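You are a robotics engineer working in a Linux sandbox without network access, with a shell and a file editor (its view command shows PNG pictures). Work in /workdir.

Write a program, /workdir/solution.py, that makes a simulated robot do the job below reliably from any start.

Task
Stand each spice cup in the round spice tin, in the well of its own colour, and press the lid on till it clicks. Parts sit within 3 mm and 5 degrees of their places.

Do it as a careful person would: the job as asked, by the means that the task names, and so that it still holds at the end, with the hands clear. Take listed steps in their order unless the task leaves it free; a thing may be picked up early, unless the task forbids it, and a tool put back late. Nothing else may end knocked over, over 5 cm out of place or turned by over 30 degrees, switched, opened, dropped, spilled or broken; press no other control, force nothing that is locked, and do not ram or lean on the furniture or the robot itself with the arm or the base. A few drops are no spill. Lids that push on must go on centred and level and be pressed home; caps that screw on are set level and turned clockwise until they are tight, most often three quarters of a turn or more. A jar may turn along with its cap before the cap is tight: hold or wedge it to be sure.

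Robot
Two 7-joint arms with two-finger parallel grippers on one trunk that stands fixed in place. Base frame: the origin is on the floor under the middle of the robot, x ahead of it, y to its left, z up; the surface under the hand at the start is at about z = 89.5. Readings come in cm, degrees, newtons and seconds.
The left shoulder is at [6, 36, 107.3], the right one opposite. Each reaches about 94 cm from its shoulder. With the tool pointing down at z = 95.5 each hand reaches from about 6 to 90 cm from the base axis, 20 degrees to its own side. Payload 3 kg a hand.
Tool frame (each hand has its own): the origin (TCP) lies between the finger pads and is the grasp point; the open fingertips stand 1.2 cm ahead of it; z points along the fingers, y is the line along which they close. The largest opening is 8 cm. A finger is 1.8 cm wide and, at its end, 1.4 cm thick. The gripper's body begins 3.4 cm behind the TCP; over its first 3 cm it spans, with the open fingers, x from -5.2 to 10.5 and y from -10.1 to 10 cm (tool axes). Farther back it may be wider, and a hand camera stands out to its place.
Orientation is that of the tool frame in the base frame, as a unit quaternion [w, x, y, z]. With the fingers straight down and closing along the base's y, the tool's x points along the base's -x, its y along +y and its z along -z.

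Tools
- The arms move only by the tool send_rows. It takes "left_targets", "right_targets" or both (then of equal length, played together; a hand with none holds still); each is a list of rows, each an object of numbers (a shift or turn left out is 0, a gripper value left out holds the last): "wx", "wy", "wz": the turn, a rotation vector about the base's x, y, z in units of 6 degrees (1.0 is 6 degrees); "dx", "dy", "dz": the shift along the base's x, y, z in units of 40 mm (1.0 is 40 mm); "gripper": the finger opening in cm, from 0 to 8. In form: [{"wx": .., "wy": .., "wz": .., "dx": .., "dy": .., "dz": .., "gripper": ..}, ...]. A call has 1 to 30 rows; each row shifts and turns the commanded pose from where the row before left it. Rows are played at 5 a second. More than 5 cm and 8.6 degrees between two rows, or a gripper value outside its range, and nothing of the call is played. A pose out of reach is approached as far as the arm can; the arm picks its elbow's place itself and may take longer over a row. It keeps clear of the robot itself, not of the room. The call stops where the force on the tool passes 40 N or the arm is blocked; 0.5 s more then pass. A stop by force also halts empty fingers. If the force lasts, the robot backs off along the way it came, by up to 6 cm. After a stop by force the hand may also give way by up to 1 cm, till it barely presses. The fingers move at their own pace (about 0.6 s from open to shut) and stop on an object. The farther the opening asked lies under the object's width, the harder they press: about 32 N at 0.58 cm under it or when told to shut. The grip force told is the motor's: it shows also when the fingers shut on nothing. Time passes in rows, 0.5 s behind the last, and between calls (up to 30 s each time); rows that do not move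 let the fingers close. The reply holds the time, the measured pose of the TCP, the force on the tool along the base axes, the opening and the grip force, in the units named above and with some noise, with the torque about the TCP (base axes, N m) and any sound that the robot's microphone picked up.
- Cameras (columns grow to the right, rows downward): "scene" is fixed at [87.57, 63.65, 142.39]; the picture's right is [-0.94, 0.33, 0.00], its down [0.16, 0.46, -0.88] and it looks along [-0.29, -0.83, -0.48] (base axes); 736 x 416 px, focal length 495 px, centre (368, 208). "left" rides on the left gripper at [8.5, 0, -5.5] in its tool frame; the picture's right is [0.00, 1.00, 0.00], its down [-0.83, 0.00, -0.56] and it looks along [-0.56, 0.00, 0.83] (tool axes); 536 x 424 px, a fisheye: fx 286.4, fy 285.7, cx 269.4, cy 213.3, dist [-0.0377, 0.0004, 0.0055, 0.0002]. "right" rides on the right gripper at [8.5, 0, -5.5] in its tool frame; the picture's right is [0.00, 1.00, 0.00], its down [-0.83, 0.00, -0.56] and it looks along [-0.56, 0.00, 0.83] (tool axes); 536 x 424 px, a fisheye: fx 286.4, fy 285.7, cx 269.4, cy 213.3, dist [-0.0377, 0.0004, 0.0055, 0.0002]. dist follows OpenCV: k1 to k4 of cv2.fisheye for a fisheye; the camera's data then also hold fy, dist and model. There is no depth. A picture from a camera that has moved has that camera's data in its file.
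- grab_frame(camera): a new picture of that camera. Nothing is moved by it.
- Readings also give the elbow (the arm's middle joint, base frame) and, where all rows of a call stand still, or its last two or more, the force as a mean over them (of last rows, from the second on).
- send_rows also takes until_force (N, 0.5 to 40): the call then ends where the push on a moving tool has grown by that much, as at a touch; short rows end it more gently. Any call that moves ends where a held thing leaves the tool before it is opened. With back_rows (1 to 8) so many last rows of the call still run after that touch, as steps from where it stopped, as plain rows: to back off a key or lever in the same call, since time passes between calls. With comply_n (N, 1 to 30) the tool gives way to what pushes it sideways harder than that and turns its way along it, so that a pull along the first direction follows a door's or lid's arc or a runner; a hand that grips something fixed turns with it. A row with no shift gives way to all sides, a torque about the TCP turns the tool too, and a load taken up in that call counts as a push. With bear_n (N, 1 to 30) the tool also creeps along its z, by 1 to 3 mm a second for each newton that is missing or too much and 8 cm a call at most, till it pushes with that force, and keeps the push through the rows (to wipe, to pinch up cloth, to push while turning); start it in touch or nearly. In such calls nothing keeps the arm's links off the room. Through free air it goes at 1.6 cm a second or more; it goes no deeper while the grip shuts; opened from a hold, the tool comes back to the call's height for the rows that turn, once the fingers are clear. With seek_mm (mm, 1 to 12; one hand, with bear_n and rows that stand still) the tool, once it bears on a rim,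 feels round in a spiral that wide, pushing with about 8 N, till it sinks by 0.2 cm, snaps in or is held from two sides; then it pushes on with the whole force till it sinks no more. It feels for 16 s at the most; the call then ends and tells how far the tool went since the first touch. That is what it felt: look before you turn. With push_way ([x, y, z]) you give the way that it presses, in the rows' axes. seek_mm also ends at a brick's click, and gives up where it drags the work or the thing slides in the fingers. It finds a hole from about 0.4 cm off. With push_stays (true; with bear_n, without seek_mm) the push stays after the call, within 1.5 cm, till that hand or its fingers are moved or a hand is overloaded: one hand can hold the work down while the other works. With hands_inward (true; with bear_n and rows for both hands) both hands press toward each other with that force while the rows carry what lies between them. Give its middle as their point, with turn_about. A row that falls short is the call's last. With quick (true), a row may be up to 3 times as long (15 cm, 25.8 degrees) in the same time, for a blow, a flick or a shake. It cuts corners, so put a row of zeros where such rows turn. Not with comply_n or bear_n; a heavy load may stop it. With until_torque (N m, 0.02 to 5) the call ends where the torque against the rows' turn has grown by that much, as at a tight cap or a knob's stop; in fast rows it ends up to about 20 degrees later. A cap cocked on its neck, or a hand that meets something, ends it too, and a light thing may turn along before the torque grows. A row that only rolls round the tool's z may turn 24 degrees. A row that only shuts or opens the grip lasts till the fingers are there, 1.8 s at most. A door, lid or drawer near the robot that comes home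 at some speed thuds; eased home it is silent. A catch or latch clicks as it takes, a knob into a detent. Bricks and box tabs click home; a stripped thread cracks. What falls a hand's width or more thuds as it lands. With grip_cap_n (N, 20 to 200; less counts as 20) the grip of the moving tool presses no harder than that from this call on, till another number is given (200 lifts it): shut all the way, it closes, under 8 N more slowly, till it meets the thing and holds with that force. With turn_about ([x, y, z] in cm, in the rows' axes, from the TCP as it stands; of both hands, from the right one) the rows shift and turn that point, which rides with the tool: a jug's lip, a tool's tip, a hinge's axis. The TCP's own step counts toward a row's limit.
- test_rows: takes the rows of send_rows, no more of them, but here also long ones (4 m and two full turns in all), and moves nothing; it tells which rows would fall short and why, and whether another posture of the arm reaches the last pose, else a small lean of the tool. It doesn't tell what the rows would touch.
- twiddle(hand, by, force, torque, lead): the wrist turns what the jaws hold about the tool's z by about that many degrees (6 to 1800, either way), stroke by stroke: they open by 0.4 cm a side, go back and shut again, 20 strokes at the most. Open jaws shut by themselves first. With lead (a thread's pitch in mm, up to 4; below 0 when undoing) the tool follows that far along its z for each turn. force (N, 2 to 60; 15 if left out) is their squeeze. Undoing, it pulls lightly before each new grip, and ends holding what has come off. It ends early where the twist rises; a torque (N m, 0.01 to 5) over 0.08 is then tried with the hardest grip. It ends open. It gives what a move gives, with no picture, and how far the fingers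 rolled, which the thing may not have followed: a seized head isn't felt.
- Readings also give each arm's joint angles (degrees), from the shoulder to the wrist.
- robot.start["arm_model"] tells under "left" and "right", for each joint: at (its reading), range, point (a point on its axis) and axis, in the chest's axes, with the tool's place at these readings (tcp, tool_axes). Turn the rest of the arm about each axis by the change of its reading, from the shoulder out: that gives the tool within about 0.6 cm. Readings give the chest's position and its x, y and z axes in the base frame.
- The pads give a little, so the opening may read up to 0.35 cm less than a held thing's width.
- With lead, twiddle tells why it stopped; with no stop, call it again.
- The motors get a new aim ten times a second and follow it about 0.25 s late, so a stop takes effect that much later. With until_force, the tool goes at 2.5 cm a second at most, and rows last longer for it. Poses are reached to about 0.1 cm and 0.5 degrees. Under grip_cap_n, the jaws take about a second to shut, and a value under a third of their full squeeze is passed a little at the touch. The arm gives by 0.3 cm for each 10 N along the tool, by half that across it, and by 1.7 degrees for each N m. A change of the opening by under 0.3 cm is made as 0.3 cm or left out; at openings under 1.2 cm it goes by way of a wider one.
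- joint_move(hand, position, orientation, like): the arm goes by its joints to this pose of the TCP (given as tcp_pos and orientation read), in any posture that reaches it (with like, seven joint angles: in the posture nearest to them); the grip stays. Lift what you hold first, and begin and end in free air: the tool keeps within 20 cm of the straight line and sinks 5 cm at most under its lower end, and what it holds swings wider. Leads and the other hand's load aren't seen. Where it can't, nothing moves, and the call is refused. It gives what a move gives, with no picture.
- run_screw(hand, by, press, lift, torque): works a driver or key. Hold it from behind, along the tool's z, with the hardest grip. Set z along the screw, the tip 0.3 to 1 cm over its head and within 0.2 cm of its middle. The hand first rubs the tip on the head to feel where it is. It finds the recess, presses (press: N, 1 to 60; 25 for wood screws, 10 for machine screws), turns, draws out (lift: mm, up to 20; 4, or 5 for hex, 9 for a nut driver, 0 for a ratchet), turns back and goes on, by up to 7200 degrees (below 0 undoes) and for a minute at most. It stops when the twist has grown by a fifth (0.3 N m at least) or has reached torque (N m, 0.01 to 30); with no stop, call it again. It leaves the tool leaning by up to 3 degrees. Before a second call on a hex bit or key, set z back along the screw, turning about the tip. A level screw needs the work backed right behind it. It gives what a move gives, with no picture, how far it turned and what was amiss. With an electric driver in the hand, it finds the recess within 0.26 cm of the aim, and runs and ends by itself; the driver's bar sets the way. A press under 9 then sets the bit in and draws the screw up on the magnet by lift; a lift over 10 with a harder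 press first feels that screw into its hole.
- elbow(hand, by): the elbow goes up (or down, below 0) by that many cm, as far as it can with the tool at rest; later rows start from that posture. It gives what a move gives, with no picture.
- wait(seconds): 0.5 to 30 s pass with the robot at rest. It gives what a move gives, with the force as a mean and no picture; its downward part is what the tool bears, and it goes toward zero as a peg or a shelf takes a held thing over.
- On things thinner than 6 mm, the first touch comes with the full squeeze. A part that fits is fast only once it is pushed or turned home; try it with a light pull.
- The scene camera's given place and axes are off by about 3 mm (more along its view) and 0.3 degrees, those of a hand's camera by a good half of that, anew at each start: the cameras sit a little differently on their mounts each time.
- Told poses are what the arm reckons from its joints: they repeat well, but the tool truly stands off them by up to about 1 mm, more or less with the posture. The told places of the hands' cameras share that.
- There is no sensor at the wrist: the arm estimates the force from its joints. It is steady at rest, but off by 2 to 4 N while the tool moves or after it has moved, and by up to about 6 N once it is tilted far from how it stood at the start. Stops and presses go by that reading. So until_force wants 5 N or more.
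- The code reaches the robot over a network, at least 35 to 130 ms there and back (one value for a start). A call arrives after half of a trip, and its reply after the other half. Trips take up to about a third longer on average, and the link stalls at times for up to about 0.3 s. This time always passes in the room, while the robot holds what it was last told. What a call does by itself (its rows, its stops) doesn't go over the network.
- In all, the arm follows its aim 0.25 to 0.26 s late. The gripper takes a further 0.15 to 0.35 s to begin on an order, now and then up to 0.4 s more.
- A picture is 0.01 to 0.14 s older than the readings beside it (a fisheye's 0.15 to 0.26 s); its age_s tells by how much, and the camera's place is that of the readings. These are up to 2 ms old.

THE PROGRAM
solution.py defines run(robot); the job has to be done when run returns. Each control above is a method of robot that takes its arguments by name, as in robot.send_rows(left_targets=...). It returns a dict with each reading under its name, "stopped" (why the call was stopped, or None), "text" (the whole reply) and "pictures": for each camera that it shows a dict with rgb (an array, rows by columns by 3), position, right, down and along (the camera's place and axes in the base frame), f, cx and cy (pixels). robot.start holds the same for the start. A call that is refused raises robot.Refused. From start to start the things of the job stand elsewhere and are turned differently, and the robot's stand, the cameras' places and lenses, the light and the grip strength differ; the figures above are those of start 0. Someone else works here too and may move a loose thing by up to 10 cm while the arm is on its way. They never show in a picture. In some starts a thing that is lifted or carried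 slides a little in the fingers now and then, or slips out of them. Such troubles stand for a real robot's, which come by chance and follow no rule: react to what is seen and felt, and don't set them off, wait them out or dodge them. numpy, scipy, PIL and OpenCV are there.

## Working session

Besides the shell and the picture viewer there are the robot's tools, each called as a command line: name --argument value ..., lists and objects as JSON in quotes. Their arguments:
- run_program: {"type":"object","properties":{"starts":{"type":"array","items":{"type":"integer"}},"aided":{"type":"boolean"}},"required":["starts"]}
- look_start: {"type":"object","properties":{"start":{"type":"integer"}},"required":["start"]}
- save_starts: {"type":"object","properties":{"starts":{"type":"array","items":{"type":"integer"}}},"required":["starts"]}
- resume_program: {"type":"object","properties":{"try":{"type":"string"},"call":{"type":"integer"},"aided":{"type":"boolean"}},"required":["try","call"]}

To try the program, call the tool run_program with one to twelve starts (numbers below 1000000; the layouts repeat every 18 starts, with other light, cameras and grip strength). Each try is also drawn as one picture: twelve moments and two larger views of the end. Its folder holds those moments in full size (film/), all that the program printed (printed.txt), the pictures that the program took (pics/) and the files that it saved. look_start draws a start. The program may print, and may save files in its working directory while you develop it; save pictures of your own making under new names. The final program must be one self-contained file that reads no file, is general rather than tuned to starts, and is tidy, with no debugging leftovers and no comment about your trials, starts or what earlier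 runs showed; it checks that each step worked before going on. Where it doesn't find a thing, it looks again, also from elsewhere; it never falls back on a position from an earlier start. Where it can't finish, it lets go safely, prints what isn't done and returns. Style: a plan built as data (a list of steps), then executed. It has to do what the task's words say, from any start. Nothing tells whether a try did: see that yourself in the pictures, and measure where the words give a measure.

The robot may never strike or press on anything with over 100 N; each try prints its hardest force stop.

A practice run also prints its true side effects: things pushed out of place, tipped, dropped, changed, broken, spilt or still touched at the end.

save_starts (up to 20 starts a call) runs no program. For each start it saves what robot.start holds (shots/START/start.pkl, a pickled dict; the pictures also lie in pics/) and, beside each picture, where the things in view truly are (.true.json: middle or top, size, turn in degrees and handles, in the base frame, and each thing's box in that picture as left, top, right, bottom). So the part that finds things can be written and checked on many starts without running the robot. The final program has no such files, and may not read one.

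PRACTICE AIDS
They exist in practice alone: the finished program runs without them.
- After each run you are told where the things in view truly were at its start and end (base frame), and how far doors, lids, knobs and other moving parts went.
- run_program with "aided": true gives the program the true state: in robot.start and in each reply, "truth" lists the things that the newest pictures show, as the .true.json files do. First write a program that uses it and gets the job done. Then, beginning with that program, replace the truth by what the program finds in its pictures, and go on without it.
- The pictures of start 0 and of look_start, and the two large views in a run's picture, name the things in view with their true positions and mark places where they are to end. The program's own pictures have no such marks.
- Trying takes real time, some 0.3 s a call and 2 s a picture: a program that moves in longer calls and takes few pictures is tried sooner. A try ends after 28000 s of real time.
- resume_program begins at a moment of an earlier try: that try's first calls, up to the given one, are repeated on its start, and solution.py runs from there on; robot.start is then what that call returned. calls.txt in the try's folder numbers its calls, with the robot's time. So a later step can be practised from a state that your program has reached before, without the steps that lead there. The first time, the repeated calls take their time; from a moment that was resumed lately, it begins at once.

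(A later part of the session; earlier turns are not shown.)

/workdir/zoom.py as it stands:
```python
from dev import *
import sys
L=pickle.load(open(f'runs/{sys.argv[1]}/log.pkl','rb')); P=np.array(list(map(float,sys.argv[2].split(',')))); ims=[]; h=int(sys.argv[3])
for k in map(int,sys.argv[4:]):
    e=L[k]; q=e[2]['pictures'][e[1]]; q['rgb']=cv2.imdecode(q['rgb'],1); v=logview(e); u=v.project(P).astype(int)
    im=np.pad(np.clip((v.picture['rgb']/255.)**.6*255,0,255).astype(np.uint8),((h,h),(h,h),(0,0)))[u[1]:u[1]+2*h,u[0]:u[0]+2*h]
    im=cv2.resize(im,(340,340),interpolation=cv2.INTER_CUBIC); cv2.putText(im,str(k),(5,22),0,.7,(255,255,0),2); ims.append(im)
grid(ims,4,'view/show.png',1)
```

```bash
cd /workdir && cat src/d_room.py
```

```text
# ---------------------------------------------------------------- choosing grasps and ways

CARRY = 7.3                                        # height above the bench at which a thing's foot is carried
INLAND = 8                                         # how far from the bench's edge things are best kept
YAWS = np.arange(0, 360, 10)
TILTS = (0, 10, -10, 18, -18, 26, -26, 34, -34, 45, -45, 55, -55)
MOST_LEAN = 66                                     # of the fingers, from straight down
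RIGHTS_ITSELF = 38                                 # a cup that is let go with less tilt falls onto its foot
RELAY_COST, LYING_COST, CRAMPED_COST = 3.0, 8.0, 9.0

Choice = namedtuple("Choice", "cost pose")
Transfer = namedtuple("Transfer", "cost hand thing width grasp placing spot")    # with no spot it ends at the tin
Nudge = namedtuple("Nudge", "cost hand pose shift")
NO_CHOICE = Choice(np.inf, None)
NO_TRANSFER = Transfer(np.inf, *[None] * 6)


def cheapest(options, default):
    return min(options, key=lambda option: option.cost, default=default)


def open_width(thing):
    return thing.span + 2.1


def release_width(thing):
    return thing.span + 0.95


def hover(pose, thing):
    """The pose above one that holds a thing, from which it is approached and at which it is carried."""
    heights = thing.shell[:, 2]
    return pose.raised(max(BENCH + CARRY - heights.min(), heights.max() + 2.8 - pose.pos[2], 3.5))


def lead_in(pose):
    """The pose from which the open fingers slide past the two sides of a thing, as steeply as they can."""
    closing = pose.rot[:, 1]
    return Pose(pose.pos + 2.8 * unit(UP - closing * closing[2]), pose.rot)


def grasps(thing, tilt, height=None, back=0.0):
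    """Tool poses all round a thing, at this tilt to its axis, and at its knob unless a height is given."""
    if height is None:                             # leaning fingers take it higher, so that their tips stay off the rim
        height = thing.shape.grip_height + np.interp(abs(tilt), (0, 10, 26, 40), (0, 0.14, 0.27, 0.3))
    rots = [swing(UP, thing.axis) @ tool_rot(azimuth(thing.axis) + yaw, tilt) for yaw in YAWS]
    poses = [Pose(thing.on_axis(height) - back * rot[:, 2], rot) for rot in rots]
    return poses if thing.distance(poses[0].apply(BODY)).min() > 0.5 else []


def rescue_grasps(thing):
    """All ways to take a thing that has fallen: a cost, the thing as it is taken, and the tool's poses."""
    plain, clasped = Thing(thing.name, thing.pose), ClaspedCup(thing.name, thing.pose)
    for tilt in sorted(range(-168, 181, 12), key=abs):
        left = max(tilt - 26, -55 - tilt, 0)       # its tilt when the hand leans as far as the bench lets it
        cost = (left / 25) ** 2 if left < RIGHTS_ITSELF else 3.5 + left / 100
        if abs(tilt) <= (36 if thing.name == "lid" else 100):
            yield cost, plain, grasps(thing, tilt)
        for height in (0.9, 1.6, 2.3) if thing.name in CUPS else ():
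            for back in 0.0, 0.6:
                yield cost + 0.3 + 0.6 * back + 0.3 * abs(height - 1.6), clasped, grasps(thing, tilt, height, back)


def in_hand(thing, tool):
    return thing.at(tool.inverse().times(thing.pose))


def carried(held, tool):
    return held.at(tool.times(held.pose))


def placing(held, foot, rot):
    """The tool pose nearest to `rot` at which a held thing stands upright with its foot at this place."""
    if angle_between(rot @ held.axis, UP) > (1.0 if held.name == "lid" else 2.5):
        rot = swing(rot @ held.axis, UP) @ rot
    return Pose(foot - rot @ held.pos, rot)


def laying(held, spot, rot):
    """The tool pose with this orientation at which a held thing, however it hangs, touches down on a spot."""
    thing = carried(held, Pose(np.zeros(3), rot))
    return Pose(spot - [*thing.middle[:2], thing.bottom], rot)


class Room:
    """Where the things stand, and the room that they leave for the hands."""

    def __init__(self):
        self.things = {}                           # the tin, the lid and the loose cups, as far as they are found
        self.last_places = {}                      # where those that have gone missing were last
        self.clutter = None
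        self.shunned = []                          # tool poses that are better not tried a second time

    @property
    def tin(self):
        return self.things["tin"]

    def others(self, name):
        return [thing for thing in self.things.values() if thing.name != name]

    def forget(self, name):
        if name != "tin" and name in self.things:
            self.last_places[name] = self.things.pop(name).middle

    def is_seated(self, name):
        return "tin" in self.things and name in self.tin.seated

    def set_seated(self, name, seated):
        """Count a cup as part of the tin, or as a loose thing at its well."""
        if seated:
            self.things.pop(name, None)
        else:
            self.things[name] = standing(name, self.tin.seat(name), SunkCup)
        self.things["tin"] = replace(self.tin, seated=self.tin.seated | {name} if seated else self.tin.seated - {name})

    def place(self, thing):
        self.things[thing.name] = thing
        if self.clutter and thing.stands_on_bench and self.clutter.rules_out(thing.middle):
            self.clutter.give_up(thing)

    def likeliest(self, sightings):
        """The best sighting, with those marked down that have a fallen thing inside something else."""
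        def doubt(thing):
            return 0.3 if self.clutter and not thing.stands_on_bench and self.clutter.rules_out(thing.middle) else 0
        return best_of(Sighting(thing, score - doubt(thing)) for thing, score in sightings if thing)

    def distance(self, points, things):
        gaps = self.clutter.distance(points) if self.clutter else np.full(points.shape[:-1], 99.0)
        for part in (part for thing in things for part in thing.parts):
            near = (apart(points, part.middle) < part.shape.radius + 5) & (points[..., 2] < part.middle[2] + 9)
            gaps[near] = np.minimum(gaps[near], part.distance(points[near]))
        return gaps

    def gaps(self, poses, width, name=None, load=None):
        """For each tool pose, how much room the hand and its load have; the thing `name` may be touched."""
        points = np.vstack([BODY, fingers(width)] + ([load.shell] if load else []))
        points = np.stack([pose.apply(points) for pose in poses])
        gaps = np.minimum(self.distance(points, self.others(name)), points[..., 2] - BENCH)
        body, tips = gaps[:, :len(BODY)].min(1), gaps[:, len(BODY):].min(1)
        return np.minimum((body - 0.5) / 1.6, tips)     # the body's shape is known less well

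    def distaste(self, pose):
        return sum(1.5 * np.exp(-(apart(pose.pos, other.pos) / 3) ** 2 - (np.linalg.norm(pose.rot - other.rot) / 0.6) ** 2)
                   for other in self.shunned)

    def choose(self, hand, poses, thing, width, yaw=None, care=1.8):
        """The tool pose, for taking or leaving a thing, that has most room and suits the arm best."""
        poses = [pose for pose in poses
                 if lean_of(pose) < MOST_LEAN and in_reach(hand, pose) and in_reach(hand, hover(pose, thing))]
        if not poses:
            return NO_CHOICE
        ways = [poses, [lead_in(pose) for pose in poses], [pose.raised(4) for pose in poses]]
        gaps = np.min([self.gaps(way, width, thing.name) for way in ways], 0)
        yaws = np.array([yaw_of(hand, pose) for pose in poses])
        costs = (care * np.maximum(1 - gaps, 0) ** 2
                 + ((yaws - middle_yaw(hand, thing.pos) - 25 * SIDE[hand]) / 130) ** 2
                 + (0 if yaw is None else abs(yaws - yaw) / 150)
                 + [(lean_of(pose) / 50) ** 2 + self.distaste(pose) for pose in poses])
        return cheapest((Choice(cost, pose) for cost, pose, gap in zip(costs, poses, gaps) if gap > 0.1), NO_CHOICE)

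    def choose_placing(self, hand, held, foot, yaw=None):
        level = swing(DOWN @ held.axis, UP) @ DOWN if angle_between(DOWN @ held.axis, UP) > 2.5 else DOWN
        poses = [placing(held, foot, turn(angle * UP) @ level) for angle in YAWS]
        return self.choose(hand, poses, standing(held.name, foot), release_width(held), yaw)

    def choose_laying(self, hand, held, spot, yaw=None):
        """A way to leave a held thing on a spot: upright, or so that it rights itself, or else on its side."""
        best = self.choose_placing(hand, held, spot, yaw)
        for lean in TILTS:
            poses = [laying(held, spot, tool_rot(angle, lean)) for angle in YAWS]
            thing = carried(held, poses[0])
            cost = 1 + (thing.tilt / 25) ** 2 if thing.tilt < RIGHTS_ITSELF else LYING_COST + (thing.tilt / 40 - 2) ** 2
            if thing.tilt >= RIGHTS_ITSELF:        # it is easier to stand up later if its knob doesn't point away
                poses = [pose for pose in poses if angle_between(pose.rot @ held.axis, SHOULDERS[hand] - spot) < 100]
            if cost < best.cost:
                choice = self.choose(hand, poses, thing, release_width(held), yaw)
                best = cheapest([best, Choice(cost + choice.cost, choice.pose)], best)
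        return best

    def choose_transfer(self, thing, spot=None):
        """The best hand and grasp to bring a standing thing to a spot on the bench, or else to its seat in the tin."""
        best = NO_TRANSFER
        for tilt in TILTS:
            for hand in HANDS:
                cost = (tilt / 10) ** 2 * (0.55 if spot is None else 0.1) + 0.3 * HANDS.index(hand)
                if cost >= best.cost:
                    continue
                grasp = self.choose(hand, grasps(thing, tilt), thing, open_width(thing))
                if grasp.pose:
                    foot = self.tin.seat(thing.name) if spot is None else spot
                    place = self.choose_placing(hand, in_hand(thing, grasp.pose), foot, yaw_of(hand, grasp.pose))
                    transfer = Transfer(cost + grasp.cost + place.cost, hand, thing, open_width(thing),
                                        grasp.pose, place.pose, spot)
                    best = cheapest([best, transfer], best)
        return best

    def choose_rescue(self, thing):
        """The best hand and grasp to lift a fallen thing, so as to set it down where the arm works well."""
        best, options = NO_TRANSFER, list(rescue_grasps(thing))
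        for (slack, risk), (cost, taken, poses), hand in product([(1.4, 0.0), (0.8, 2.0)], options, HANDS):
            if risk + cost < best.cost:
                grasp = self.choose(hand, poses, taken, taken.span + slack, care=5.0)
                transfer = Transfer(risk + cost + grasp.cost, hand, taken, taken.span + slack,
                                    grasp.pose, None, within(hand, thing.middle, 58))
                best = cheapest([best, transfer], best)
        return best

    def in_the_way(self, cup):
        """The seated cup that is nearest to a fallen one, if it leaves no room for a finger."""
        gaps = {name: cup.distance(standing(name, self.tin.seat(name)).shell).min() for name in self.tin.seated}
        return min((name for name in gaps if gaps[name] < 2.5), key=gaps.get, default=None)

    def choose_nudge(self, cup):
        """How shut fingers best push a lying cup's knob aside, to turn it in line with the tin's middle."""
        across, outward = unit(np.cross(cup.axis, UP)), unit((cup.middle - self.tin.pos) * [1, 1, 0])
        knob = np.r_[cup.knob[:2], max(cup.knob[2] - 0.7, self.tin.pos[2] + WELL_TOP + 0.2) + FINGERTIP]
        options = []
        for way, hand in product((across, -across), HANDS) if cup.tilt > RIGHTS_ITSELF else ():
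            poses = [Pose(knob - 2.5 * way + beyond * cup.axis * [1, 1, 0], tool_rot(azimuth(way) + yaw, tilt))
                     for beyond in (0, 0.4) for yaw in (-90, 90) for tilt in TILTS[:7]]
            cost, pose = self.choose(hand, [pose for pose in poses if cup.distance(pose.apply(fingers(0))).min() > 0], cup, 0)
            options.append(Nudge(cost - 2 * (way @ outward) * (cup.axis @ outward), hand, pose, 2.6 * way))
        return cheapest(options, Nudge(np.inf, *[None] * 3))

    def free_spots(self, thing, near, count=12):
        """Places on the bench with room for a thing, the nearest to `near` first."""
        radius, cells = thing.shape.radius, self.clutter.PLAN
        room = np.min([self.clutter.distance(cells + UP)]
                      + [apart(cells, other.pos) - other.shape.radius for other in self.others(thing.name)], 0) - radius
        inland = self.clutter.inland(cells)
        costs = apart(cells, near) + 3 * np.maximum(5 - room, 0) + 2 * np.maximum(INLAND - inland, 0)
        costs[(inland <= radius) | (room <= 1.5)] = np.inf
        for _ in range(count):
            if np.isfinite(costs.min()):
                spot = cells[np.unravel_index(costs.argmin(), costs.shape)]
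                costs[apart(cells, spot) < 6] = np.inf
                yield spot

    def choose_relay(self, thing):
        """Straight to its seat if that goes well; if not, first to a spot from which it does."""
        direct = self.choose_transfer(thing)
        if direct.cost < RELAY_COST + 2:
            return direct
        for spot in self.free_spots(thing, np.array([self.tin.pos[0] - 5, 0, BENCH])):
            first = self.choose_transfer(thing, spot)
            if first.cost + RELAY_COST < direct.cost:
                second = self.choose_transfer(standing(thing.name, spot))
                if first.cost + RELAY_COST + second.cost < direct.cost:
                    return first
        return direct

    def choose_next_move(self, thing):
        transfer = self.choose_relay(thing) if thing.stands_on_bench else NO_TRANSFER
        if transfer.hand is None:
            transfer = self.choose_rescue(thing)
        if transfer.hand is None:
            self.forget(thing.name)
            raise Setback("no grasp has room enough")
        return transfer

    def choose_lift(self, hand, grasp, held):
        """The pose to which a thing is lifted: straight up, or also inland if it is near the bench's edge."""
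        thing = carried(held, grasp)
        upright = hover(grasp, thing)
        shifts = np.vstack([length * heading(YAWS[::3]) for length in (0, 2, 4, 6)])
        costs = np.maximum(INLAND - self.clutter.inland(thing.middle + shifts), 0) + 0.55 * apart(shifts, 0)
        for shift in takewhile(np.any, shifts[np.argsort(costs)]):
            way = [Pose(pos, grasp.rot) for pos in np.linspace(grasp.pos, upright.pos + shift, 11)[2:]]
            if in_reach(hand, way[-1]) and self.gaps(way, held.span, load=held).min() > 1.0:
                return way[-1]
        return upright

    def route(self, hand, start, goal, width, load):
        """Poses by way of which the hand gets to a goal: straight if there is room, else drawn back and up."""
        needed = min(1.0, self.gaps([start, goal], width, load=load).min() - 0.2)
        options = []
        for back, rise in (0, 0), (4, 0), (0, 3), (8, 3), (0, 8), (14, 8), (22, 12):
            ends = [Pose(pose.pos + back * unit((SHOULDERS[hand] - pose.pos) * [1, 1, 0]) + rise * UP, pose.rot)
                    for pose in (start, goal)] if back or rise else []
            poses = [start, *ends, goal]
            path = [pose for a, b in zip(poses, poses[1:]) for pose in straight_path(hand, a, b, 1.5)]
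            lack = needed - self.gaps(path, width, load=load).min()
            options.append(Choice(max(lack, 0) + 0.1 * sum(not in_reach(hand, pose) for pose in path[3:-3]), poses[1:]))
            if options[-1].cost == 0:
                break
        return cheapest(options, NO_CHOICE).pose
```

```bash
cd /workdir && ls runs | tail -12; cat tail_log.py; cat tail_tip.py | head -80; cat mk.py
```

```text
011_start23
011_start26
011_start27
011_start28
011_start29
012_start5
013_start5
014_start1
015_start10
015_start2
015_start4
015_start6
import pickle as _pickle, time as _time
np.set_printoptions(suppress=True,precision=2,linewidth=200)
_f=open('trace.txt','w')
_print=print
def _note(*a): _print(*a,file=_f,flush=True)
def print(*a):
    _note(*a)
    if not a[0].startswith("Done"): _print(*a)
class _Logged:
    def __init__(s,robot):
        s._r=robot; s.start=robot.start; s.Refused=robot.Refused; s.last=robot.start; s.n=0
        s.log=[('start',c,dict(pictures={c:robot.start['pictures'][c]},truth=robot.start.get('truth')),s._st()) for c in ('left','right','scene')]
    def _st(s): return {k:v for k,v in s.last.items() if k not in('pictures',)}
    def grab_frame(s,camera):
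        r=s._r.grab_frame(camera=camera); s.n+=1; s.log.append((f'call{s.n}',camera,dict(r),s._st())); _note(f'   [{s.n}] pic {len(s.log)-1} {camera}'); return r
    def __getattr__(s,k):
        def f(**kw):
            r=getattr(s._r,k)(**kw); s.n+=1
            if k!='test_rows': s.last=r
            h='left' if 'left_targets' in kw or kw.get('hand')=='left' else 'right'
            ex=[l[:130] for l in r['text'].split('\n') if not l.startswith(('left_','right_','chest','clock','stops so far')) and 'joints allow' not in l and l.strip()]
            _note(f'   [{s.n}] t={r.get("clock")} {h[0]} n={len(kw.get(h+"_targets",[]))}',r.get(h+'_tcp_pos'),'w',r.get(h+'_width'),'F',r.get(h+'_contact_force'),{a:b for a,b in kw.items() if 'targets' not in a} or '',ex or '')
            return r
        return f
_run=run
def run(robot):
    r=_Logged(robot)
    try: _run(r)
    finally:
        for e in r.log:
            p=e[2]['pictures'][e[1]]=dict(e[2]['pictures'][e[1]]); p['rgb']=cv2.imencode('.png',p['rgb'])[1]
        _pickle.dump(r.log,open('log.pkl','wb')); _note('cpu',_time.process_time())
# test only: tip cups into the tin on purpose, to exercise the rescue
import random as _random
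_random.seed()
_lower=Job.lower_into_well
_hit=Counter(); _t=[np.inf]
def _inj(self):
    name=self.held.name; tin=self.room.tin; free=[c for c in RING_CUPS if c not in tin.seated]
    if name not in('black','orange') and not _hit[name] and len(free)>1:
        _hit[name]=1
        for _ in range(50):
            p=tin.seat(_random.choice(free)); rot=tool_rot(_random.uniform(-120,120),_random.uniform(55,64))
            pose=laying(self.held,np.r_[p[:2]*.85+tin.pos[:2]*.15,BENCH+5.9],rot)
            if in_reach(self.hand,pose) and in_reach(self.hand,pose.raised(4)) and self.room.gaps([pose,pose.raised(4)],3.4).min()>.6:
                _note('  INJECT',name,self.arms.readings['clock']); _t[0]=self.arms.readings['clock']
                self.travel(self.hand,pose.raised(4)); self.arms.go(self.hand,pose); self.arms.grip(self.hand,3.4); self.arms.go(self.hand,pose.raised(5)); self.arms.grip(self.hand,0)
                raise Setback('test drop')
    _lower(self)
Job.lower_into_well=_inj
_search=Job.search
def _s(self,name):
    c=self.arms.readings['clock']
    if c>_t[0]+520 or c>1500: raise SystemExit
    _search(self,name)
Job.search=_s
_run2=run
def run(robot):
    try: _run2(robot)
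    except SystemExit: _print('test time is up')
import glob,sys,re
src=''.join(open(f).read() for f in sorted(glob.glob('/workdir/src/[a-y]_*.py')))
if len(sys.argv)>1: src='\n'.join(l.replace('print(','_note(') if l.endswith('# DEBUG') else l for l in src.split('\n'))
else: src='\n'.join(l for l in src.split('\n') if not l.endswith('# DEBUG'))
for t in sys.argv[1:]: src+='\n\n'+open('/workdir/'+t).read()
open('/workdir/solution.py','w').write(src)
compile(src,'s','exec'); print(len(src.split('\n')),'lines')
```

```bash
cd /workdir/runs/015_start10 && grep -n -E "INJECT|  find|Trying|Done|transfer|CRASH|  lay|probe|make room|stopped" trace.txt | grep -v "find tin" | sed 's/array//g' | cut -c1-150 | head -90
```

```text
14:  find lid 0.74 (([ 70.09, -50.02,  89.5 ]), 0)
15:  find yellow 0.67 (([58.71,  3.09, 89.42]), 0)
16:  find red 0.77 (([ 80.6 , -22.2 ,  89.45]), 0)
17:  find green 0.83 (([62.35, -4.03, 89.43]), 0)
18:  find blue 0.76 (([ 65.03, -10.54,  89.5 ]), 0)
19:  find purple 0.81 (([79.48, 12.73, 89.46]), 0)
20:  find black 0.76 (([ 74.04, -11.31,  89.43]), 0)
21:  find white 0.86 (([62.1 , 12.63, 89.44]), 0)
22:  find orange 0.88 (([73.07,  3.46, 89.43]), 0)
23:Done: find the tin, its lid and the cups.
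24:  transfer red right Thing 0.28 None 20 lean 0 rel 0 gap [0.99] 3.5
28:  find red 0.75 (([ 80.69, -22.08,  89.49]), 0)
34:  INJECT red 43.9
40:Trying to stand the red cup in its well: test drop.
50:  find red 0.69 (([ 62.94, -25.34,  92.74]), 91)
51:  make room inf None inf right [-2.19  1.4   0.  ]
52:Trying to stand the red cup in its well: no grasp has room enough.
61:  find red 0.67 (([ 62.98, -25.41,  92.75]), 90)
62:  make room inf None inf right [-2.17  1.44  0.  ]
63:Trying to stand the red cup in its well: no grasp has room enough.
72:  find red 0.68 (([ 62.94, -25.37,  92.75]), 90)
73:  make room inf None inf right [-2.17  1.43  0.  ]
74:Trying to stand the red cup in its well: no grasp has room enough.
83:  find red 0.65 (([ 63.05, -25.44,  92.84]), 91)
84:  make room inf None inf right [-2.14  1.47  0.  ]
85:Trying to stand the red cup in its well: no grasp has room enough.
94:  find red 0.65 (([ 61.19, -28.  ,  92.46]), 89)
95:  make room inf None 1.4948003430812118 right [-2.15  1.46 -0.  ]
109:  find red 0.63 (([ 62.93, -25.45,  92.74]), 88)
110:  make room inf None inf right [-2.16  1.44  0.  ]
111:Trying to stand the red cup in its well: no grasp has room enough.
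120:  find red 0.69 (([ 63.05, -25.45,  92.82]), 91)
121:  make room inf None inf right [-2.13  1.49  0.  ]
122:Trying to stand the red cup in its well: no grasp has room enough.
123:  transfer blue right Thing 0.32 None 40 lean 0 rel 0 gap [1.14] 3.5
127:  find blue 0.86 (([ 65.15, -10.5 ,  89.49]), 0)
133:  INJECT blue 267.1
139:Trying to stand the blue cup in its well: test drop.
143:Trying to stand the blue cup in its well: the right arm fell short.
146:Trying to stand the blue cup in its well: the right arm fell short.
149:Trying to stand the blue cup in its well: the right arm fell short.
152:Trying to stand the blue cup in its well: the right arm fell short.
155:Trying to stand the blue cup in its well: the right arm fell short.
158:Trying to stand the blue cup in its well: the right arm fell short.
161:Trying to stand the blue cup in its well: the right arm fell short.
162:  transfer black right Thing 0.64 None 40 lean 0 rel 0 gap [1.62] 3.5
166:Trying to stand the black cup in its well: the right arm fell short.
167:  transfer black right Thing 1.1 None 90 lean 10 rel 10 gap [1.88] 3.5
170:Trying to stand the black cup in its well: the right arm fell short.
171:  transfer black right Thing 1.15 None -10 lean 0 rel 0 gap [1.09] 3.5
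174:Trying to stand the black cup in its well: the right arm fell short.
175:  transfer black right Thing 1.29 None 130 lean 0 rel 0 gap [1.09] 3.5
178:Trying to stand the black cup in its well: the right arm fell short.
179:  transfer black right Thing 1.83 None -50 lean 0 rel 0 gap [1.09] 3.5
182:Trying to stand the black cup in its well: the right arm fell short.
183:  transfer black right Thing 1.49 None 70 lean 0 rel 0 gap [2.05] 3.5
186:Trying to stand the black cup in its well: the right arm fell short.
187:  transfer black right Thing 2.09 None 170 lean 0 rel 0 gap [1.09] 3.5
190:Trying to stand the black cup in its well: the right arm fell short.
191:  transfer black right Thing 1.94 None 20 lean 0 rel 0 gap [1.09] 3.5
194:Trying to stand the black cup in its well: the right arm fell short.
195:  transfer green right Thing 0.66 None 50 lean 0 rel 0 gap [1.58] 3.5
198:Trying to stand the green cup in its well: the right arm fell short.
199:  transfer green right Thing 1.16 None 0 lean 0 rel 0 gap [1.57] 3.5
202:Trying to stand the green cup in its well: the right arm fell short.
203:  transfer green right Thing 0.5 None 100 lean 0 rel 0 gap [2.24] 3.5
206:Trying to stand the green cup in its well: the right arm fell short.
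207:  transfer green left Thing 1.58 None -60 lean 10 rel 10 gap [1.53] 3.5
211:Trying to stand the green cup in its well: the right arm fell short.
212:  transfer green left Thing 1.58 None -60 lean 10 rel 10 gap [1.53] 3.5
215:Trying to stand the green cup in its well: the right arm fell short.
216:  transfer green left Thing 1.58 None -60 lean 10 rel 10 gap [1.53] 3.5
219:Trying to stand the green cup in its well: the right arm fell short.
220:  transfer green left Thing 1.58 None -60 lean 10 rel 10 gap [1.53] 3.5
223:Trying to stand the green cup in its well: the right arm fell short.
224:  transfer green left Thing 1.58 None -60 lean 10 rel 10 gap [1.53] 3.5
227:Trying to stand the green cup in its well: the right arm fell short.
228:  transfer orange right Thing 0.54 None 50 lean 0 rel 0 gap [2.43] 3.5
231:Trying to stand the orange cup in its well: the right arm fell short.
232:  transfer orange right Thing 0.51 None 100 lean 0 rel 0 gap [2.39] 3.5
235:Trying to stand the orange cup in its well: the right arm fell short.
236:  transfer orange right Thing 0.5 None 0 lean 0 rel 0 gap [2.57] 3.5
239:Trying to stand the orange cup in its well: the right arm fell short.
240:  transfer orange right Thing 1.17 None 140 lean 0 rel 0 gap [1.59] 3.5
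243:Trying to stand the orange cup in its well: the right arm fell short.
244:  transfer orange right Thing 0.9 None -40 lean 0 rel 0 gap [1.59] 3.5
247:Trying to stand the orange cup in its well: the right arm fell short.
248:  transfer orange right Thing 1.96 None 180 lean 0 rel 0 gap [2.57] 3.5
251:Trying to stand the orange cup in its well: the right arm fell short.
252:  transfer orange right Thing 1.64 None 70 lean 0 rel 0 gap [2.48] 3.5
```

```bash
cd /workdir/runs/015_start10 && sed -n 128,150p trace.txt | cut -c1-420; ls; sed -n 1,5p calls.txt; grep -n "" calls.txt | sed -n 88,100p | cut -c1-400
```

```text
   [76] t=263.2 r n=22 [65.12, -10.49, 94.1] w 3.5 F [0.1, 1.0, 2.5] {'until_force': 7} 
   [77] t=264.6 r n=1 [65.12, -10.5, 94.11] w 1.42 F [-0.8, 1.2, 1.8]  
   [78] t=267.1 r n=9 [65.16, -10.47, 101.27] w 1.42 F [2.2, -0.1, -1.4]  
   [79] pic 32 right
  held 0.9 [-0.02 -0.21 -0.02] [ 0.47 -0.08 57.3 ]
  INJECT blue 267.1
   [80] t=271.4 r n=14 [64.09, -29.85, 103.52] w 1.43 F [-0.4, 2.1, 0.5]  
   [81] t=273.4 r n=7 [64.1, -29.8, 99.54] w 1.43 F [-0.5, 0.1, 2.0]  
   [82] t=274.6 r n=1 [64.1, -29.8, 99.54] w 3.43 F [-0.7, 0.0, 2.7]  
   [83] t=276.6 r n=7 [64.09, -29.82, 104.61] w 3.43 F [-1.3, 0.3, 0.7]  
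   [84] t=278.1 r n=1 [64.09, -29.82, 104.61] w 0.0 F [-1.5, 0.1, 0.6]  
Trying to stand the blue cup in its well: test drop.
   [85] t=279.3 r n=1 [64.09, -29.81, 104.61] w 2.3 F [-1.5, 0.2, 0.6]  
   [86] t=281.6 r n=13 [64.05, -25.79, 107.26] w 2.3 F [0.1, -0.8, 1.7]  ['right hand out of reach, approached as far as the arm can: row 5 (row 5: joint 6 at its end (1 is at the shoulder); short by 1.2 c']
   [87] t=282.6 r n=10 [64.12, -25.64, 107.25] w 2.3 F [-2.7, 0.8, 1.0]  ['right hand out of reach, approached as far as the arm can: row 1 (row 1: joint 6 at its end (1 is at the shoulder); short by 0.3 c']
Trying to stand the blue cup in its well: the right arm fell short.
   [88] t=283.6 r n=10 [64.03, -25.61, 107.4] w 2.3 F [-0.2, 0.3, 0.1]  ['right hand out of reach, approached as far as the arm can: row 1 (row 1: joint 5, 6 at its end (1 is at the shoulder); short by 0.']
   [89] t=284.4 r n=10 [63.96, -25.56, 107.5] w 2.3 F [0.8, 0.5, 0.4]  ['right hand out of reach, approached as far as the arm can: row 1 (row 1: joint 5, 6 at its end (1 is at the shoulder); short by 0.']
Trying to stand the blue cup in its well: the right arm fell short.
   [90] t=285.3 r n=10 [63.88, -25.52, 107.59] w 2.3 F [0.6, 0.9, 0.8]  ['right hand out of reach, approached as far as the arm can: row 1 (row 1: joint 5, 6 at its end (1 is at the shoulder); short by 0.']
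   [91] t=286.1 r n=10 [63.87, -25.5, 107.61] w 2.3 F [0.1, 1.7, 1.0]  ['right hand out of reach, approached as far as the arm can: row 1 (row 1: joint 5, 6 at its end (1 is at the shoulder); short by 0.']
Trying to stand the blue cup in its well: the right arm fell short.
   [92] t=287.2 r n=10 [63.77, -25.45, 107.69] w 2.3 F [0.4, 2.1, 1.2]  ['right hand out of reach, approached as far as the arm can: row 1 (row 1: joint 5, 6 at its end (1 is at the shoulder); short by 0.']
calls.txt
film
film.png
log.pkl
pics
printed.txt
solution.py
trace.txt
1 2.6 s send_rows
2 6.1 s send_rows
3 6.2 s grab_frame
4 9.7 s send_rows
5 9.8 s grab_frame
88:88 283.6 s send_rows
89:89 284.4 s send_rows
90:90 285.3 s send_rows
91:91 286.1 s send_rows
92:92 287.2 s send_rows
93:93 288.0 s send_rows
94:94 288.8 s send_rows
95:95 289.7 s send_rows
96:96 290.5 s send_rows
97:97 291.4 s send_rows
98:98 292.3 s send_rows
99:99 293.1 s send_rows
100:100 294.7 s send_rows
```

```bash
cd /workdir/runs/015_start6 && grep -n -E "INJECT|  find|Trying|Done|transfer|CRASH|  lay|probe|make room|stopped|held" trace.txt | grep -v "find tin" | sed 's/array//g' | cut -c1-150 | sed -n 10,70p
```

```text
23:Done: find the tin, its lid and the cups.
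24:  transfer blue right Thing 0.37 None 60 lean 0 rel 0 gap [1.14] 3.5
28:  find blue 0.91 (([55.65,  9.84, 89.5 ]), 0)
33:  held 0.88 [ 0.14  0.04 -0.06] [-0.15  0.04 57.3 ]
34:  INJECT blue 45.8
40:Trying to stand the blue cup in its well: test drop.
50:  find blue 0.47 (([69.61, -8.82, 90.53]), 17)
51:  make room -7.8 None inf None None
52:  transfer blue right Thing 1.2 [ 59.52 -13.64  92.88] 121 lean 17 rel 0 gap [0.62] 2.8
56:  find blue 0.23 (([87.96,  1.08, 89.5 ]), 0)
73:  find blue 0.73 (([70.63, -8.58, 91.08]), 31)
74:  transfer blue right ClaspedCup 4.3 [ 59.55 -13.71  93.17] 44 lean 5 rel 36 gap [0.13] 6.1
78:  find blue 0.94 (([70.64, -8.4 , 91.14]), 34)
83:  held 0.89 [ 1.41  0.19 -1.91] [-21.96 -21.33  48.43]
86:  held 0.83 [ 1.5   0.25 -1.81] [-0.04 -0.03 57.3 ]
87:  lay [ 61.  -18.   89.5] 2.7 37 0
88:   [56] t=154.5 r n=24 [60.86, -18.22, 94.31] w 4.79 F [1.0, 0.3, 0.2] {'until_force': 7} ["stopped in row 17 (right hand): the force on the tool c
92:  held 0.84 [ 1.74  0.21 -1.64] [ 0.12 -0.14 57.3 ]
93:  lay [ 76.  -18.   89.5] 2.0 37 0
94:   [60] t=163.6 r n=24 [76.12, -18.45, 94.3] w 4.79 F [-0.7, -0.4, 2.1] {'until_force': 7} ["stopped in row 17 (right hand): the force on the tool 
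98:  held 0.92 [ 1.74  0.24 -1.63] [ 0.13 -0.34 57.3 ]
99:  lay [ 70.  -18.   89.5] 1.6 37 0
100:   [64] t=172.3 r n=24 [70.22, -18.39, 94.25] w 4.79 F [-1.6, -0.9, 1.8] {'until_force': 7} ["stopped in row 17 (right hand): the force on the too
104:  held 0.9 [ 1.74  0.22 -1.63] [ 0.19 -0.29 57.3 ]
105:  lay [ 80.  -13.   89.5] 2.2 37 0
106:   [68] t=181.2 r n=24 [80.02, -13.47, 94.19] w 4.79 F [0.5, -0.2, 1.6] {'until_force': 7} ["stopped in row 18 (right hand): the force on the tool
111:  held 0.92 [ 1.73  0.2  -1.65] [ 0.14  0.18 57.3 ]
112:  lay [ 80.  -23.   89.5] 1.3 37 0
113:   [73] t=198.4 r n=25 [80.12, -22.61, 94.29] w 4.79 F [5.3, 0.3, -0.3] {'until_force': 7} ["stopped in row 18 (right hand): the force on the tool
118:  held 0.84 [ 1.78  0.14 -1.63] [-0.29  0.08 57.3 ]
119:  lay [ 84.  -18.   89.5] 2.1 37 0
120:   [78] t=209.7 r n=24 [83.77, -17.53, 94.28] w 4.79 F [2.7, 0.6, -2.3] {'until_force': 7} ["stopped in row 17 (right hand): the force on the tool
124:  held 0.9 [ 1.74  0.18 -1.66] [ -3.37 -18.04  54.28]
127:  held 0.89 [ 1.75  0.19 -1.64] [-0.24 -0.5  57.3 ]
128:  lay [ 86.  -12.   89.5] 3.2 37 0
129:   [84] t=226.4 r n=25 [85.42, -11.83, 94.33] w 4.79 F [0.9, 2.1, -0.7] {'until_force': 7} ["stopped in row 18 (right hand): the force on the tool
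133:  held 0.91 [ 1.75  0.18 -1.63] [-0.29  0.08 57.3 ]
134:  lay [ 88.  -23.   89.5] 1.9 37 0
135:   [88] t=236.7 r n=25 [87.9, -22.43, 96.95] w 4.79 F [2.6, 1.1, -3.5] {'until_force': 7} ["stopped in row 12 (right hand): the force on the tool 
139:  held 0.61 [ 1.8   0.15 -1.9 ] [ 3.47  2.98 57.12]
140:  lay [ 90.  -17.   89.5] 3.2 37 5
141:   [92] t=247.8 r n=24 [89.8, -16.73, 94.36] w 4.79 F [0.1, 0.9, -0.9] {'until_force': 7} ["stopped in row 17 (right hand): the force on the tool 
146:  held 0.75 [ 1.93  0.07 -2.03] [-49.93  -3.35  27.91]
149:  held 0.76 [ 1.93  0.06 -2.03] [-49.15 -21.33  20.3 ]
150:Trying to stand the blue cup in its well: there is no room to put it down.
154:  held 0.71 [ 2.2   0.11 -2.36] [-9.88 14.38 54.58]
158:  held 0.77 [ 2.25  0.08 -2.32] [16.4   7.26 54.42]
161:  held 0.77 [ 2.26  0.07 -2.31] [  9.95 -14.98  54.41]
164:  held 0.8 [ 2.23  0.07 -2.33] [  7.62 -16.18  54.44]
167:  held 0.82 [ 2.26  0.07 -2.31] [10.58 -0.64 56.31]
168:  lay [ 89.  -20.   89.5] 3.7 34 11
169:   [111] t=300.3 r n=24 [88.78, -19.54, 95.96] w 4.83 F [-0.1, 1.3, 0.8] {'until_force': 7} ["stopped in row 12 (right hand): the force on the too
175:  held 0.53 [ 2.26  0.08 -2.83] [-49.42 -21.84  19.08]
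178:  held 0.65 [ 2.26  0.09 -2.83] [-47.18 -30.74  10.61]
181:  held 0.6 [ 2.33  0.14 -2.93] [-21.63 -42.09  32.31]
182:Trying to get the hand clear: there is no room to put it down.
186:  held 0.51 [ 2.38  0.07 -2.89] [ -9.2  -32.91  46.  ]
189:  held 0.62 [ 2.41  0.13 -2.92] [ 18.92 -28.05  46.25]
192:  held 0.59 [ 2.41  0.13 -2.92] [33.05  8.39 46.05]
195:  held 0.57 [ 2.41  0.14 -2.93] [33.49 -3.56 46.35]
198:  held 0.62 [ 2.37  0.13 -2.95] [-32.46  -8.1   46.52]
```

```bash
cd /workdir; cat t_joints.py; cat tail_resume.py
```

```text
import pickle,glob,numpy as np,sys
np.set_printoptions(suppress=True,precision=0,linewidth=170)
for f in sorted(glob.glob(f'runs/{sys.argv[1]}*/log.pkl')):
    L=pickle.load(open(f,'rb'))
    for h in ('left','right'):
        q=np.array([e[3][h+'_joint angles'] for e in L]); el=np.array([e[3][h+'_elbow'] for e in L])
        print(f[5:-8],h[0],q.min(0),q.max(0),'elbow z',el[:,2].min().round(), 'y',el[:,1].min().round(),el[:,1].max().round())
# test only: begin in the middle of a try; the tin's state comes from the truth
_N=dict(turmeric='yellow',chilli='red',elachi='green',salt='white',jeera='blue',pepper='black',cloves='purple',masala='orange')
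def _survey(self):
    T={}; grab=self.arms.robot.grab_frame
    def spy(camera):
        r=grab(camera=camera); T.update({t['name']:t for t in r.get('truth') or []}); return r
    self.arms.robot.grab_frame=spy
    for hand in HANDS:
        t=self.arms.tool(hand)
        if t.pos[2]<108: self.arms.go(hand,t.raised(109-t.pos[2]))
    views=[]
    for hand,pose in SURVEY+[lookout('left',56,24,116),lookout('right',62,-28,122)]:
        self.travel(hand,pose); views.append(self.look(hand))
    t=T['spice tin']; tin=Tin('tin',Pose(np.array([*t['centre'][:2],BENCH]),turn((t['yaw']+90)*UP)),('yellow','red','green','white','blue','black','purple'))
    C={_N[n.split()[0]]:v for n,v in T.items() if n.split()[0] in _N and n.endswith(' cup')}
    self.room.things['tin']=replace(tin,seated=frozenset(n for n,v in C.items() if v['tilt']<4 and apart(v['centre'],tin.seat(n))<.3))
    _note('  seated',self.room.tin.seated)
    self.find('tin',views)
    for n in ('lid',*CUPS):
        if n not in self.room.tin.seated and not self.find(n,views): self.room.last_places[n]=np.array(C[n]['centre']) if n in C else tin.pos
    self.room.clutter=Clutter(views,self.room.things.values())
    self.t0=self.arms.readings['clock']
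Job.survey=_survey
def make_plan(job):
    room=job.room; order=[n for n in CUPS if n not in room.things and not room.is_seated(n)]
    return [Step(f"stand the {name} cup in its well", partial(job.seat_cup, name), partial(room.is_seated, name)) for name in order]
_search=Job.search
def _s(self,name):
    if self.arms.readings['clock']>self.t0+450: raise SystemError('test time is up')
    _search(self,name)
Job.search=_s
_run2=run
def run(robot):
    st=dict(robot.wait(seconds=0.5)); st['pictures']={c:robot.grab_frame(camera=c)['pictures'][c] for c in ('left','right','scene')}
    class R:
        start=st; Refused=robot.Refused
        def __getattr__(s,k): return getattr(robot,k)
    _run2(R())
Arms.untwist=lambda self,hand: None
```

```bash
cd /workdir/runs/015_start6 && sed -n 74,90p trace.txt | cut -c1-260; cd /workdir; python zoom.py 015_start6 70.6,-8.4,93 150 $(grep -o "pic [0-9]*" runs/015_start6/trace.txt | awk '{print $2}' | sed -n 17,22p | tr '\n' ' ') ; grep -n "pic" runs/015_start6/trace.txt | sed -n 15,24p
```

```text
  transfer blue right ClaspedCup 4.3 [ 59.55 -13.71  93.17] 44 lean 5 rel 36 gap [0.13] 6.1
   [47] t=125.5 r n=1 [65.19, -17.97, 111.05] w 6.09 F [0.6, -0.8, -0.7]  
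   [48] t=128.1 r n=10 [69.75, -9.45, 99.81] w 6.09 F [1.6, -0.6, 0.0]  
   [49] pic 20 right
  find blue 0.94 (array([70.64, -8.4 , 91.14]), 34)
   [50] t=132.9 r n=20 [69.73, -9.31, 92.98] w 6.09 F [0.3, -0.9, -0.2] {'until_force': 7} 
   [51] t=138.5 r n=1 [69.7, -9.31, 93.03] w 4.93 F [0.9, -1.0, -1.1]  
   [52] t=140.9 r n=9 [69.8, -9.38, 99.72] w 4.93 F [0.8, 0.2, -4.8]  
   [53] pic 21 right
  held 0.89 [ 1.41  0.19 -1.91] [-21.96 -21.33  48.43]
   [54] t=150.2 r n=20 [60.84, -18.04, 98.96] w 4.93 F [0.4, 0.1, -3.1]  
   [55] pic 22 right
  held 0.83 [ 1.5   0.25 -1.81] [-0.04 -0.03 57.3 ]
  lay [ 61.  -18.   89.5] 2.7 37 0
   [56] t=154.5 r n=24 [60.86, -18.22, 94.31] w 4.79 F [1.0, 0.3, 0.2] {'until_force': 7} ["stopped in row 17 (right hand): the force on the tool changed by as much as was asked; the commanded pose now lies on the row's li"]
   [57] t=156.7 r n=8 [60.7, -18.16, 98.9] w 4.83 F [-0.7, 0.1, -3.0]  
   [58] t=159.3 r n=10 [75.81, -18.14, 99.0] w 4.83 F [0.6, -0.9, -3.8]  
66:   [42] pic 17 right
68:   [44] pic 18 right
70:   [46] pic 19 right
77:   [49] pic 20 right
82:   [53] pic 21 right
85:   [55] pic 22 right
91:   [59] pic 23 right
97:   [63] pic 24 right
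103:   [67] pic 25 right
110:   [72] pic 26 right
```

View /workdir/view/show.png

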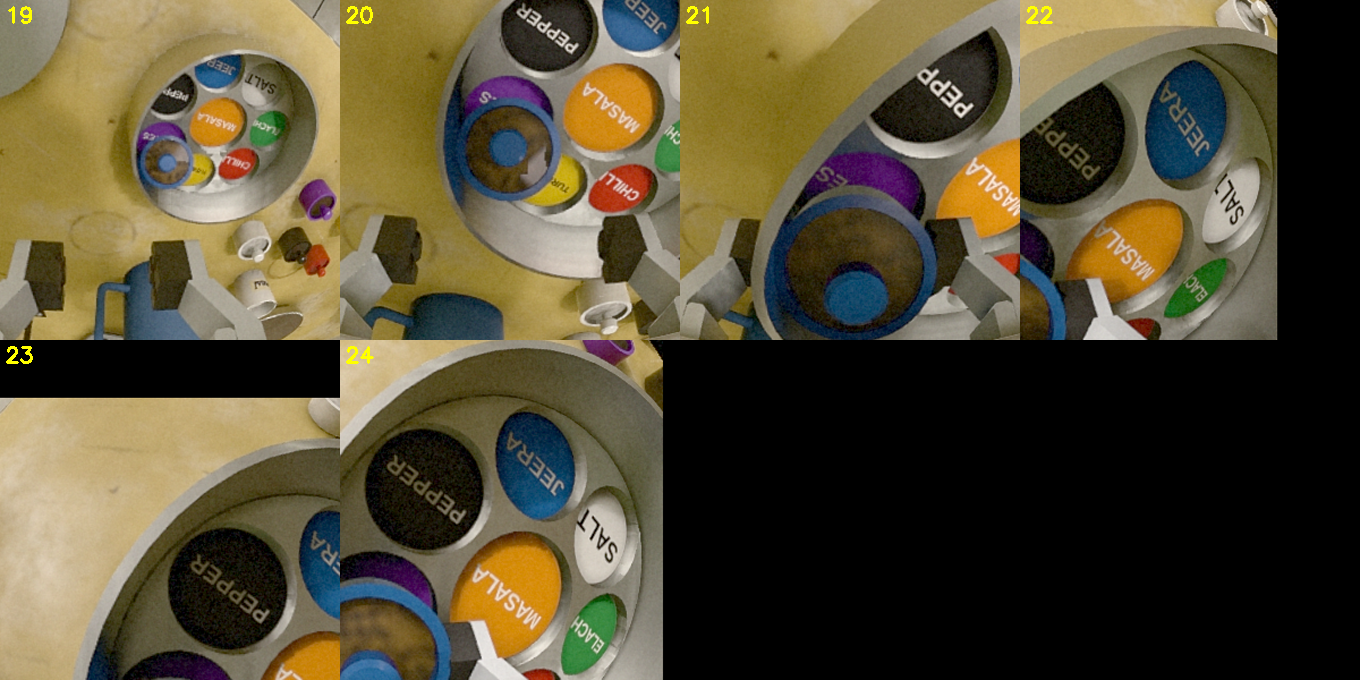

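```bash
cd /workdir/runs/015_start2 && grep -n -E "INJECT|  find|Trying|Done|transfer|CRASH|  lay|probe|make room|stopped" trace.txt | sed 's/array//g' | sed -E 's/w [0-9.]+ F/F/; s/\["stopped.*/STOP/' | awk '/find tin/{if(n++%6)next} {print}' | cut -c1-130 | sed -n 11,110p
```

```text
23:Done: find the tin, its lid and the cups.
24:  transfer red right Thing 0.25 None 40 lean 0 rel 0 gap [0.91] 3.5
28:  find red 0.89 (([ 78.13, -23.84,  89.46]), 0)
34:  INJECT red 45.8
40:Trying to stand the red cup in its well: test drop.
52:  find red 0.76 (([ 62.78, -28.47,  90.81]), 28)
53:  make room -6.6 None inf None None
54:  transfer red right Thing 2.39 [ 63.06 -27.36  92.98] 58 lean 10 rel 24 gap [0.32] 2.8
58:  find red 0.81 (([ 62.8 , -28.54,  90.8 ]), 29)
67:  lay [ 68.  -18.   89.5] 0.4 24 1
68:   [43] t=112.8 r n=24 [68.15, -17.85, 94.27] F [1.4, 1.5, -0.7] {'until_force': 7} STOP
71:  transfer red right Thing 1.33 None 40 lean 0 rel 0 gap [1.74] 3.5
75:  find red 0.88 (([ 68.05, -17.88,  89.46]), 0)
87:   [57] t=140.0 r n=9 [63.21, -27.06, 94.45] F [-0.8, -0.3, 0.0] {'until_force': 7} STOP
94:Done: stand the red cup in its well.
95:  transfer purple right Thing 0.99 None 50 lean 0 rel 0 gap [3.39] 3.5
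99:  find purple 0.94 (([56.68, -9.72, 89.48]), 0)
105:  INJECT purple 157.7
111:Trying to stand the purple cup in its well: test drop.
121:  find purple 0.67 (([ 64.45, -35.19,  92.11]), 90)
122:  make room inf None 0.35248286848348365 right [ 2.   -1.66 -0.  ]
136:  find purple 0.65 (([ 64.76, -35.68,  92.09]), 90)
137:  make room inf None inf right [-2.49  0.75  0.  ]
138:Trying to stand the purple cup in its well: no grasp has room enough.
145:  find tin 0.77 (([ 60.21, -33.21,  89.43]), 0)
147:  find purple 0.68 (([ 64.63, -35.65,  92.11]), 90)
148:  make room inf None inf right [-2.51  0.69  0.  ]
149:Trying to stand the purple cup in its well: no grasp has room enough.
158:  find purple 0.67 (([ 64.64, -35.66,  92.12]), 90)
159:  make room inf None inf right [-2.5  0.7  0. ]
160:Trying to stand the purple cup in its well: no grasp has room enough.
169:  find purple 0.67 (([ 64.63, -35.64,  92.1 ]), 90)
170:  make room inf None inf right [-2.51  0.7   0.  ]
171:Trying to stand the purple cup in its well: no grasp has room enough.
180:  find purple 0.69 (([ 64.63, -35.65,  92.14]), 90)
181:  make room inf None inf right [-2.51  0.69  0.  ]
182:Trying to stand the purple cup in its well: no grasp has room enough.
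191:  find purple 0.67 (([ 64.65, -35.63,  92.09]), 90)
192:  make room inf None inf right [-2.51  0.7   0.  ]
193:Trying to stand the purple cup in its well: no grasp has room enough.
194:  transfer blue right Thing 0.41 None 10 lean 0 rel 0 gap [1.63] 3.5
198:  find blue 0.89 (([ 75.82, -12.01,  89.46]), 0)
204:  INJECT blue 376.7
210:Trying to stand the blue cup in its well: test drop.
223:  find blue 0.69 (([ 55.46, -34.67,  92.14]), 91)
224:  make room inf None inf right [-2.6   0.13  0.  ]
225:Trying to stand the blue cup in its well: no grasp has room enough.
232:  find tin 0.7 (([ 60.21, -33.21,  89.44]), 0)
234:  find blue 0.68 (([ 55.45, -34.69,  92.17]), 91)
235:  make room inf None inf right [-2.6   0.15  0.  ]
236:Trying to stand the blue cup in its well: no grasp has room enough.
245:  find blue 0.68 (([ 55.44, -34.68,  92.15]), 91)
246:  make room inf None inf right [-2.6   0.12  0.  ]
247:Trying to stand the blue cup in its well: no grasp has room enough.
256:  find blue 0.67 (([ 55.45, -34.68,  92.18]), 91)
257:  make room inf None inf right [-2.6   0.13  0.  ]
258:Trying to stand the blue cup in its well: no grasp has room enough.
267:  find blue 0.69 (([ 55.44, -34.67,  92.17]), 91)
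268:  make room inf None inf right [-2.6   0.12  0.  ]
269:Trying to stand the blue cup in its well: no grasp has room enough.
278:  find blue 0.68 (([ 55.47, -34.68,  92.14]), 91)
279:  make room inf None inf right [-2.6   0.14  0.  ]
280:Trying to stand the blue cup in its well: no grasp has room enough.
289:  find blue 0.68 (([ 55.44, -34.67,  92.16]), 91)
290:  make room inf None inf right [-2.6   0.13  0.  ]
291:Trying to stand the blue cup in its well: no grasp has room enough.
292:  transfer green right Thing 1.42 None 50 lean 0 rel 0 gap [2.58] 3.5
296:  find green 0.94 (([67.5 , -7.11, 89.46]), 0)
302:  INJECT green 597.8
308:Trying to stand the green cup in its well: test drop.
317:  find tin 0.74 (([ 60.23, -33.22,  89.45]), 0)
319:  find green 0.59 (([ 65.26, -31.02,  92.35]), 91)
320:  make room inf red 0.3949756339379559 right [ 2.37  1.06 -0.  ]
321:  transfer red right Thing 1.44 [ 63.27 -28.23  92.3 ] 60 lean 12 rel 12 gap [0.62] 2.8
325:  find red 0.74 (([ 63.25, -28.21,  89.88]), 0)
334:  lay [ 68.  -19.   89.5] 0.1 12 0
335:   [208] t=659.2 r n=24 [68.1, -18.97, 94.22] F [0.1, -0.4, -1.8] {'until_force': 7} STOP
346:  find green 0.64 (([ 65.2 , -31.1 ,  92.21]), 90)
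347:  make room inf None 0.4526271479013163 right [ 2.35  1.11 -0.  ]
350:   [219] t=691.0 r n=18 [64.98, -36.24, 95.71] F [0.9, 0.8, -0.3] {'until_force': 7} STOP
360:  find green 0.63 (([ 65.18, -31.07,  92.27]), 91)
361:  make room inf None 0.4362448168367701 right [ 2.36  1.09 -0.  ]
363:   [228] t=722.7 r n=18 [64.93, -36.27, 95.71] F [-0.4, -0.1, -2.3] {'until_force': 7} STOP
373:  find green 0.64 (([ 65.2 , -31.07,  92.26]), 91)
374:  make room inf None 1.9390896575295884 right [ 2.36  1.09 -0.  ]
376:   [237] t=757.3 r n=18 [64.87, -36.19, 95.72] F [-0.1, 0.6, -1.0] {'until_force': 7} STOP
386:  find green 0.66 (([ 65.21, -31.04,  92.29]), 91)
387:  make room inf None 1.8905485903925676 right [ 2.37  1.07 -0.  ]
389:   [246] t=788.5 r n=18 [64.78, -36.22, 95.71] F [0.4, 0.2, -1.8] {'until_force': 7} STOP
399:  find green 0.65 (([ 65.28, -31.03,  92.26]), 91)
400:  make room inf None 3.4512691289963238 right [ 2.38  1.05 -0.  ]
402:   [255] t=821.0 r n=18 [64.87, -36.19, 95.73] F [-0.6, 0.2, 0.0] {'until_force': 7} STOP
410:  find tin 0.75 (([ 60.24, -33.24,  89.42]), 0)
412:  find green 0.65 (([ 65.23, -31.05,  92.28]), 90)
413:  make room inf None 3.3867215442940024 right [ 2.36  1.09 -0.  ]
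415:   [264] t=852.6 r n=18 [64.97, -36.29, 95.7] F [-0.7, 0.7, -0.6] {'until_force': 7} STOP
417:  transfer orange right Thing 0.25 None 50 lean 0 rel 0 gap [1.8] 3.5
421:  find orange 0.94 (([66.2 ,  2.48, 89.45]), 0)
433:   [277] t=881.5 r n=9 [60.34, -33.27, 95.12] F [-1.8, 1.6, -0.9] {'until_force': 7} STOP
440:Done: stand the orange cup in its well.
```

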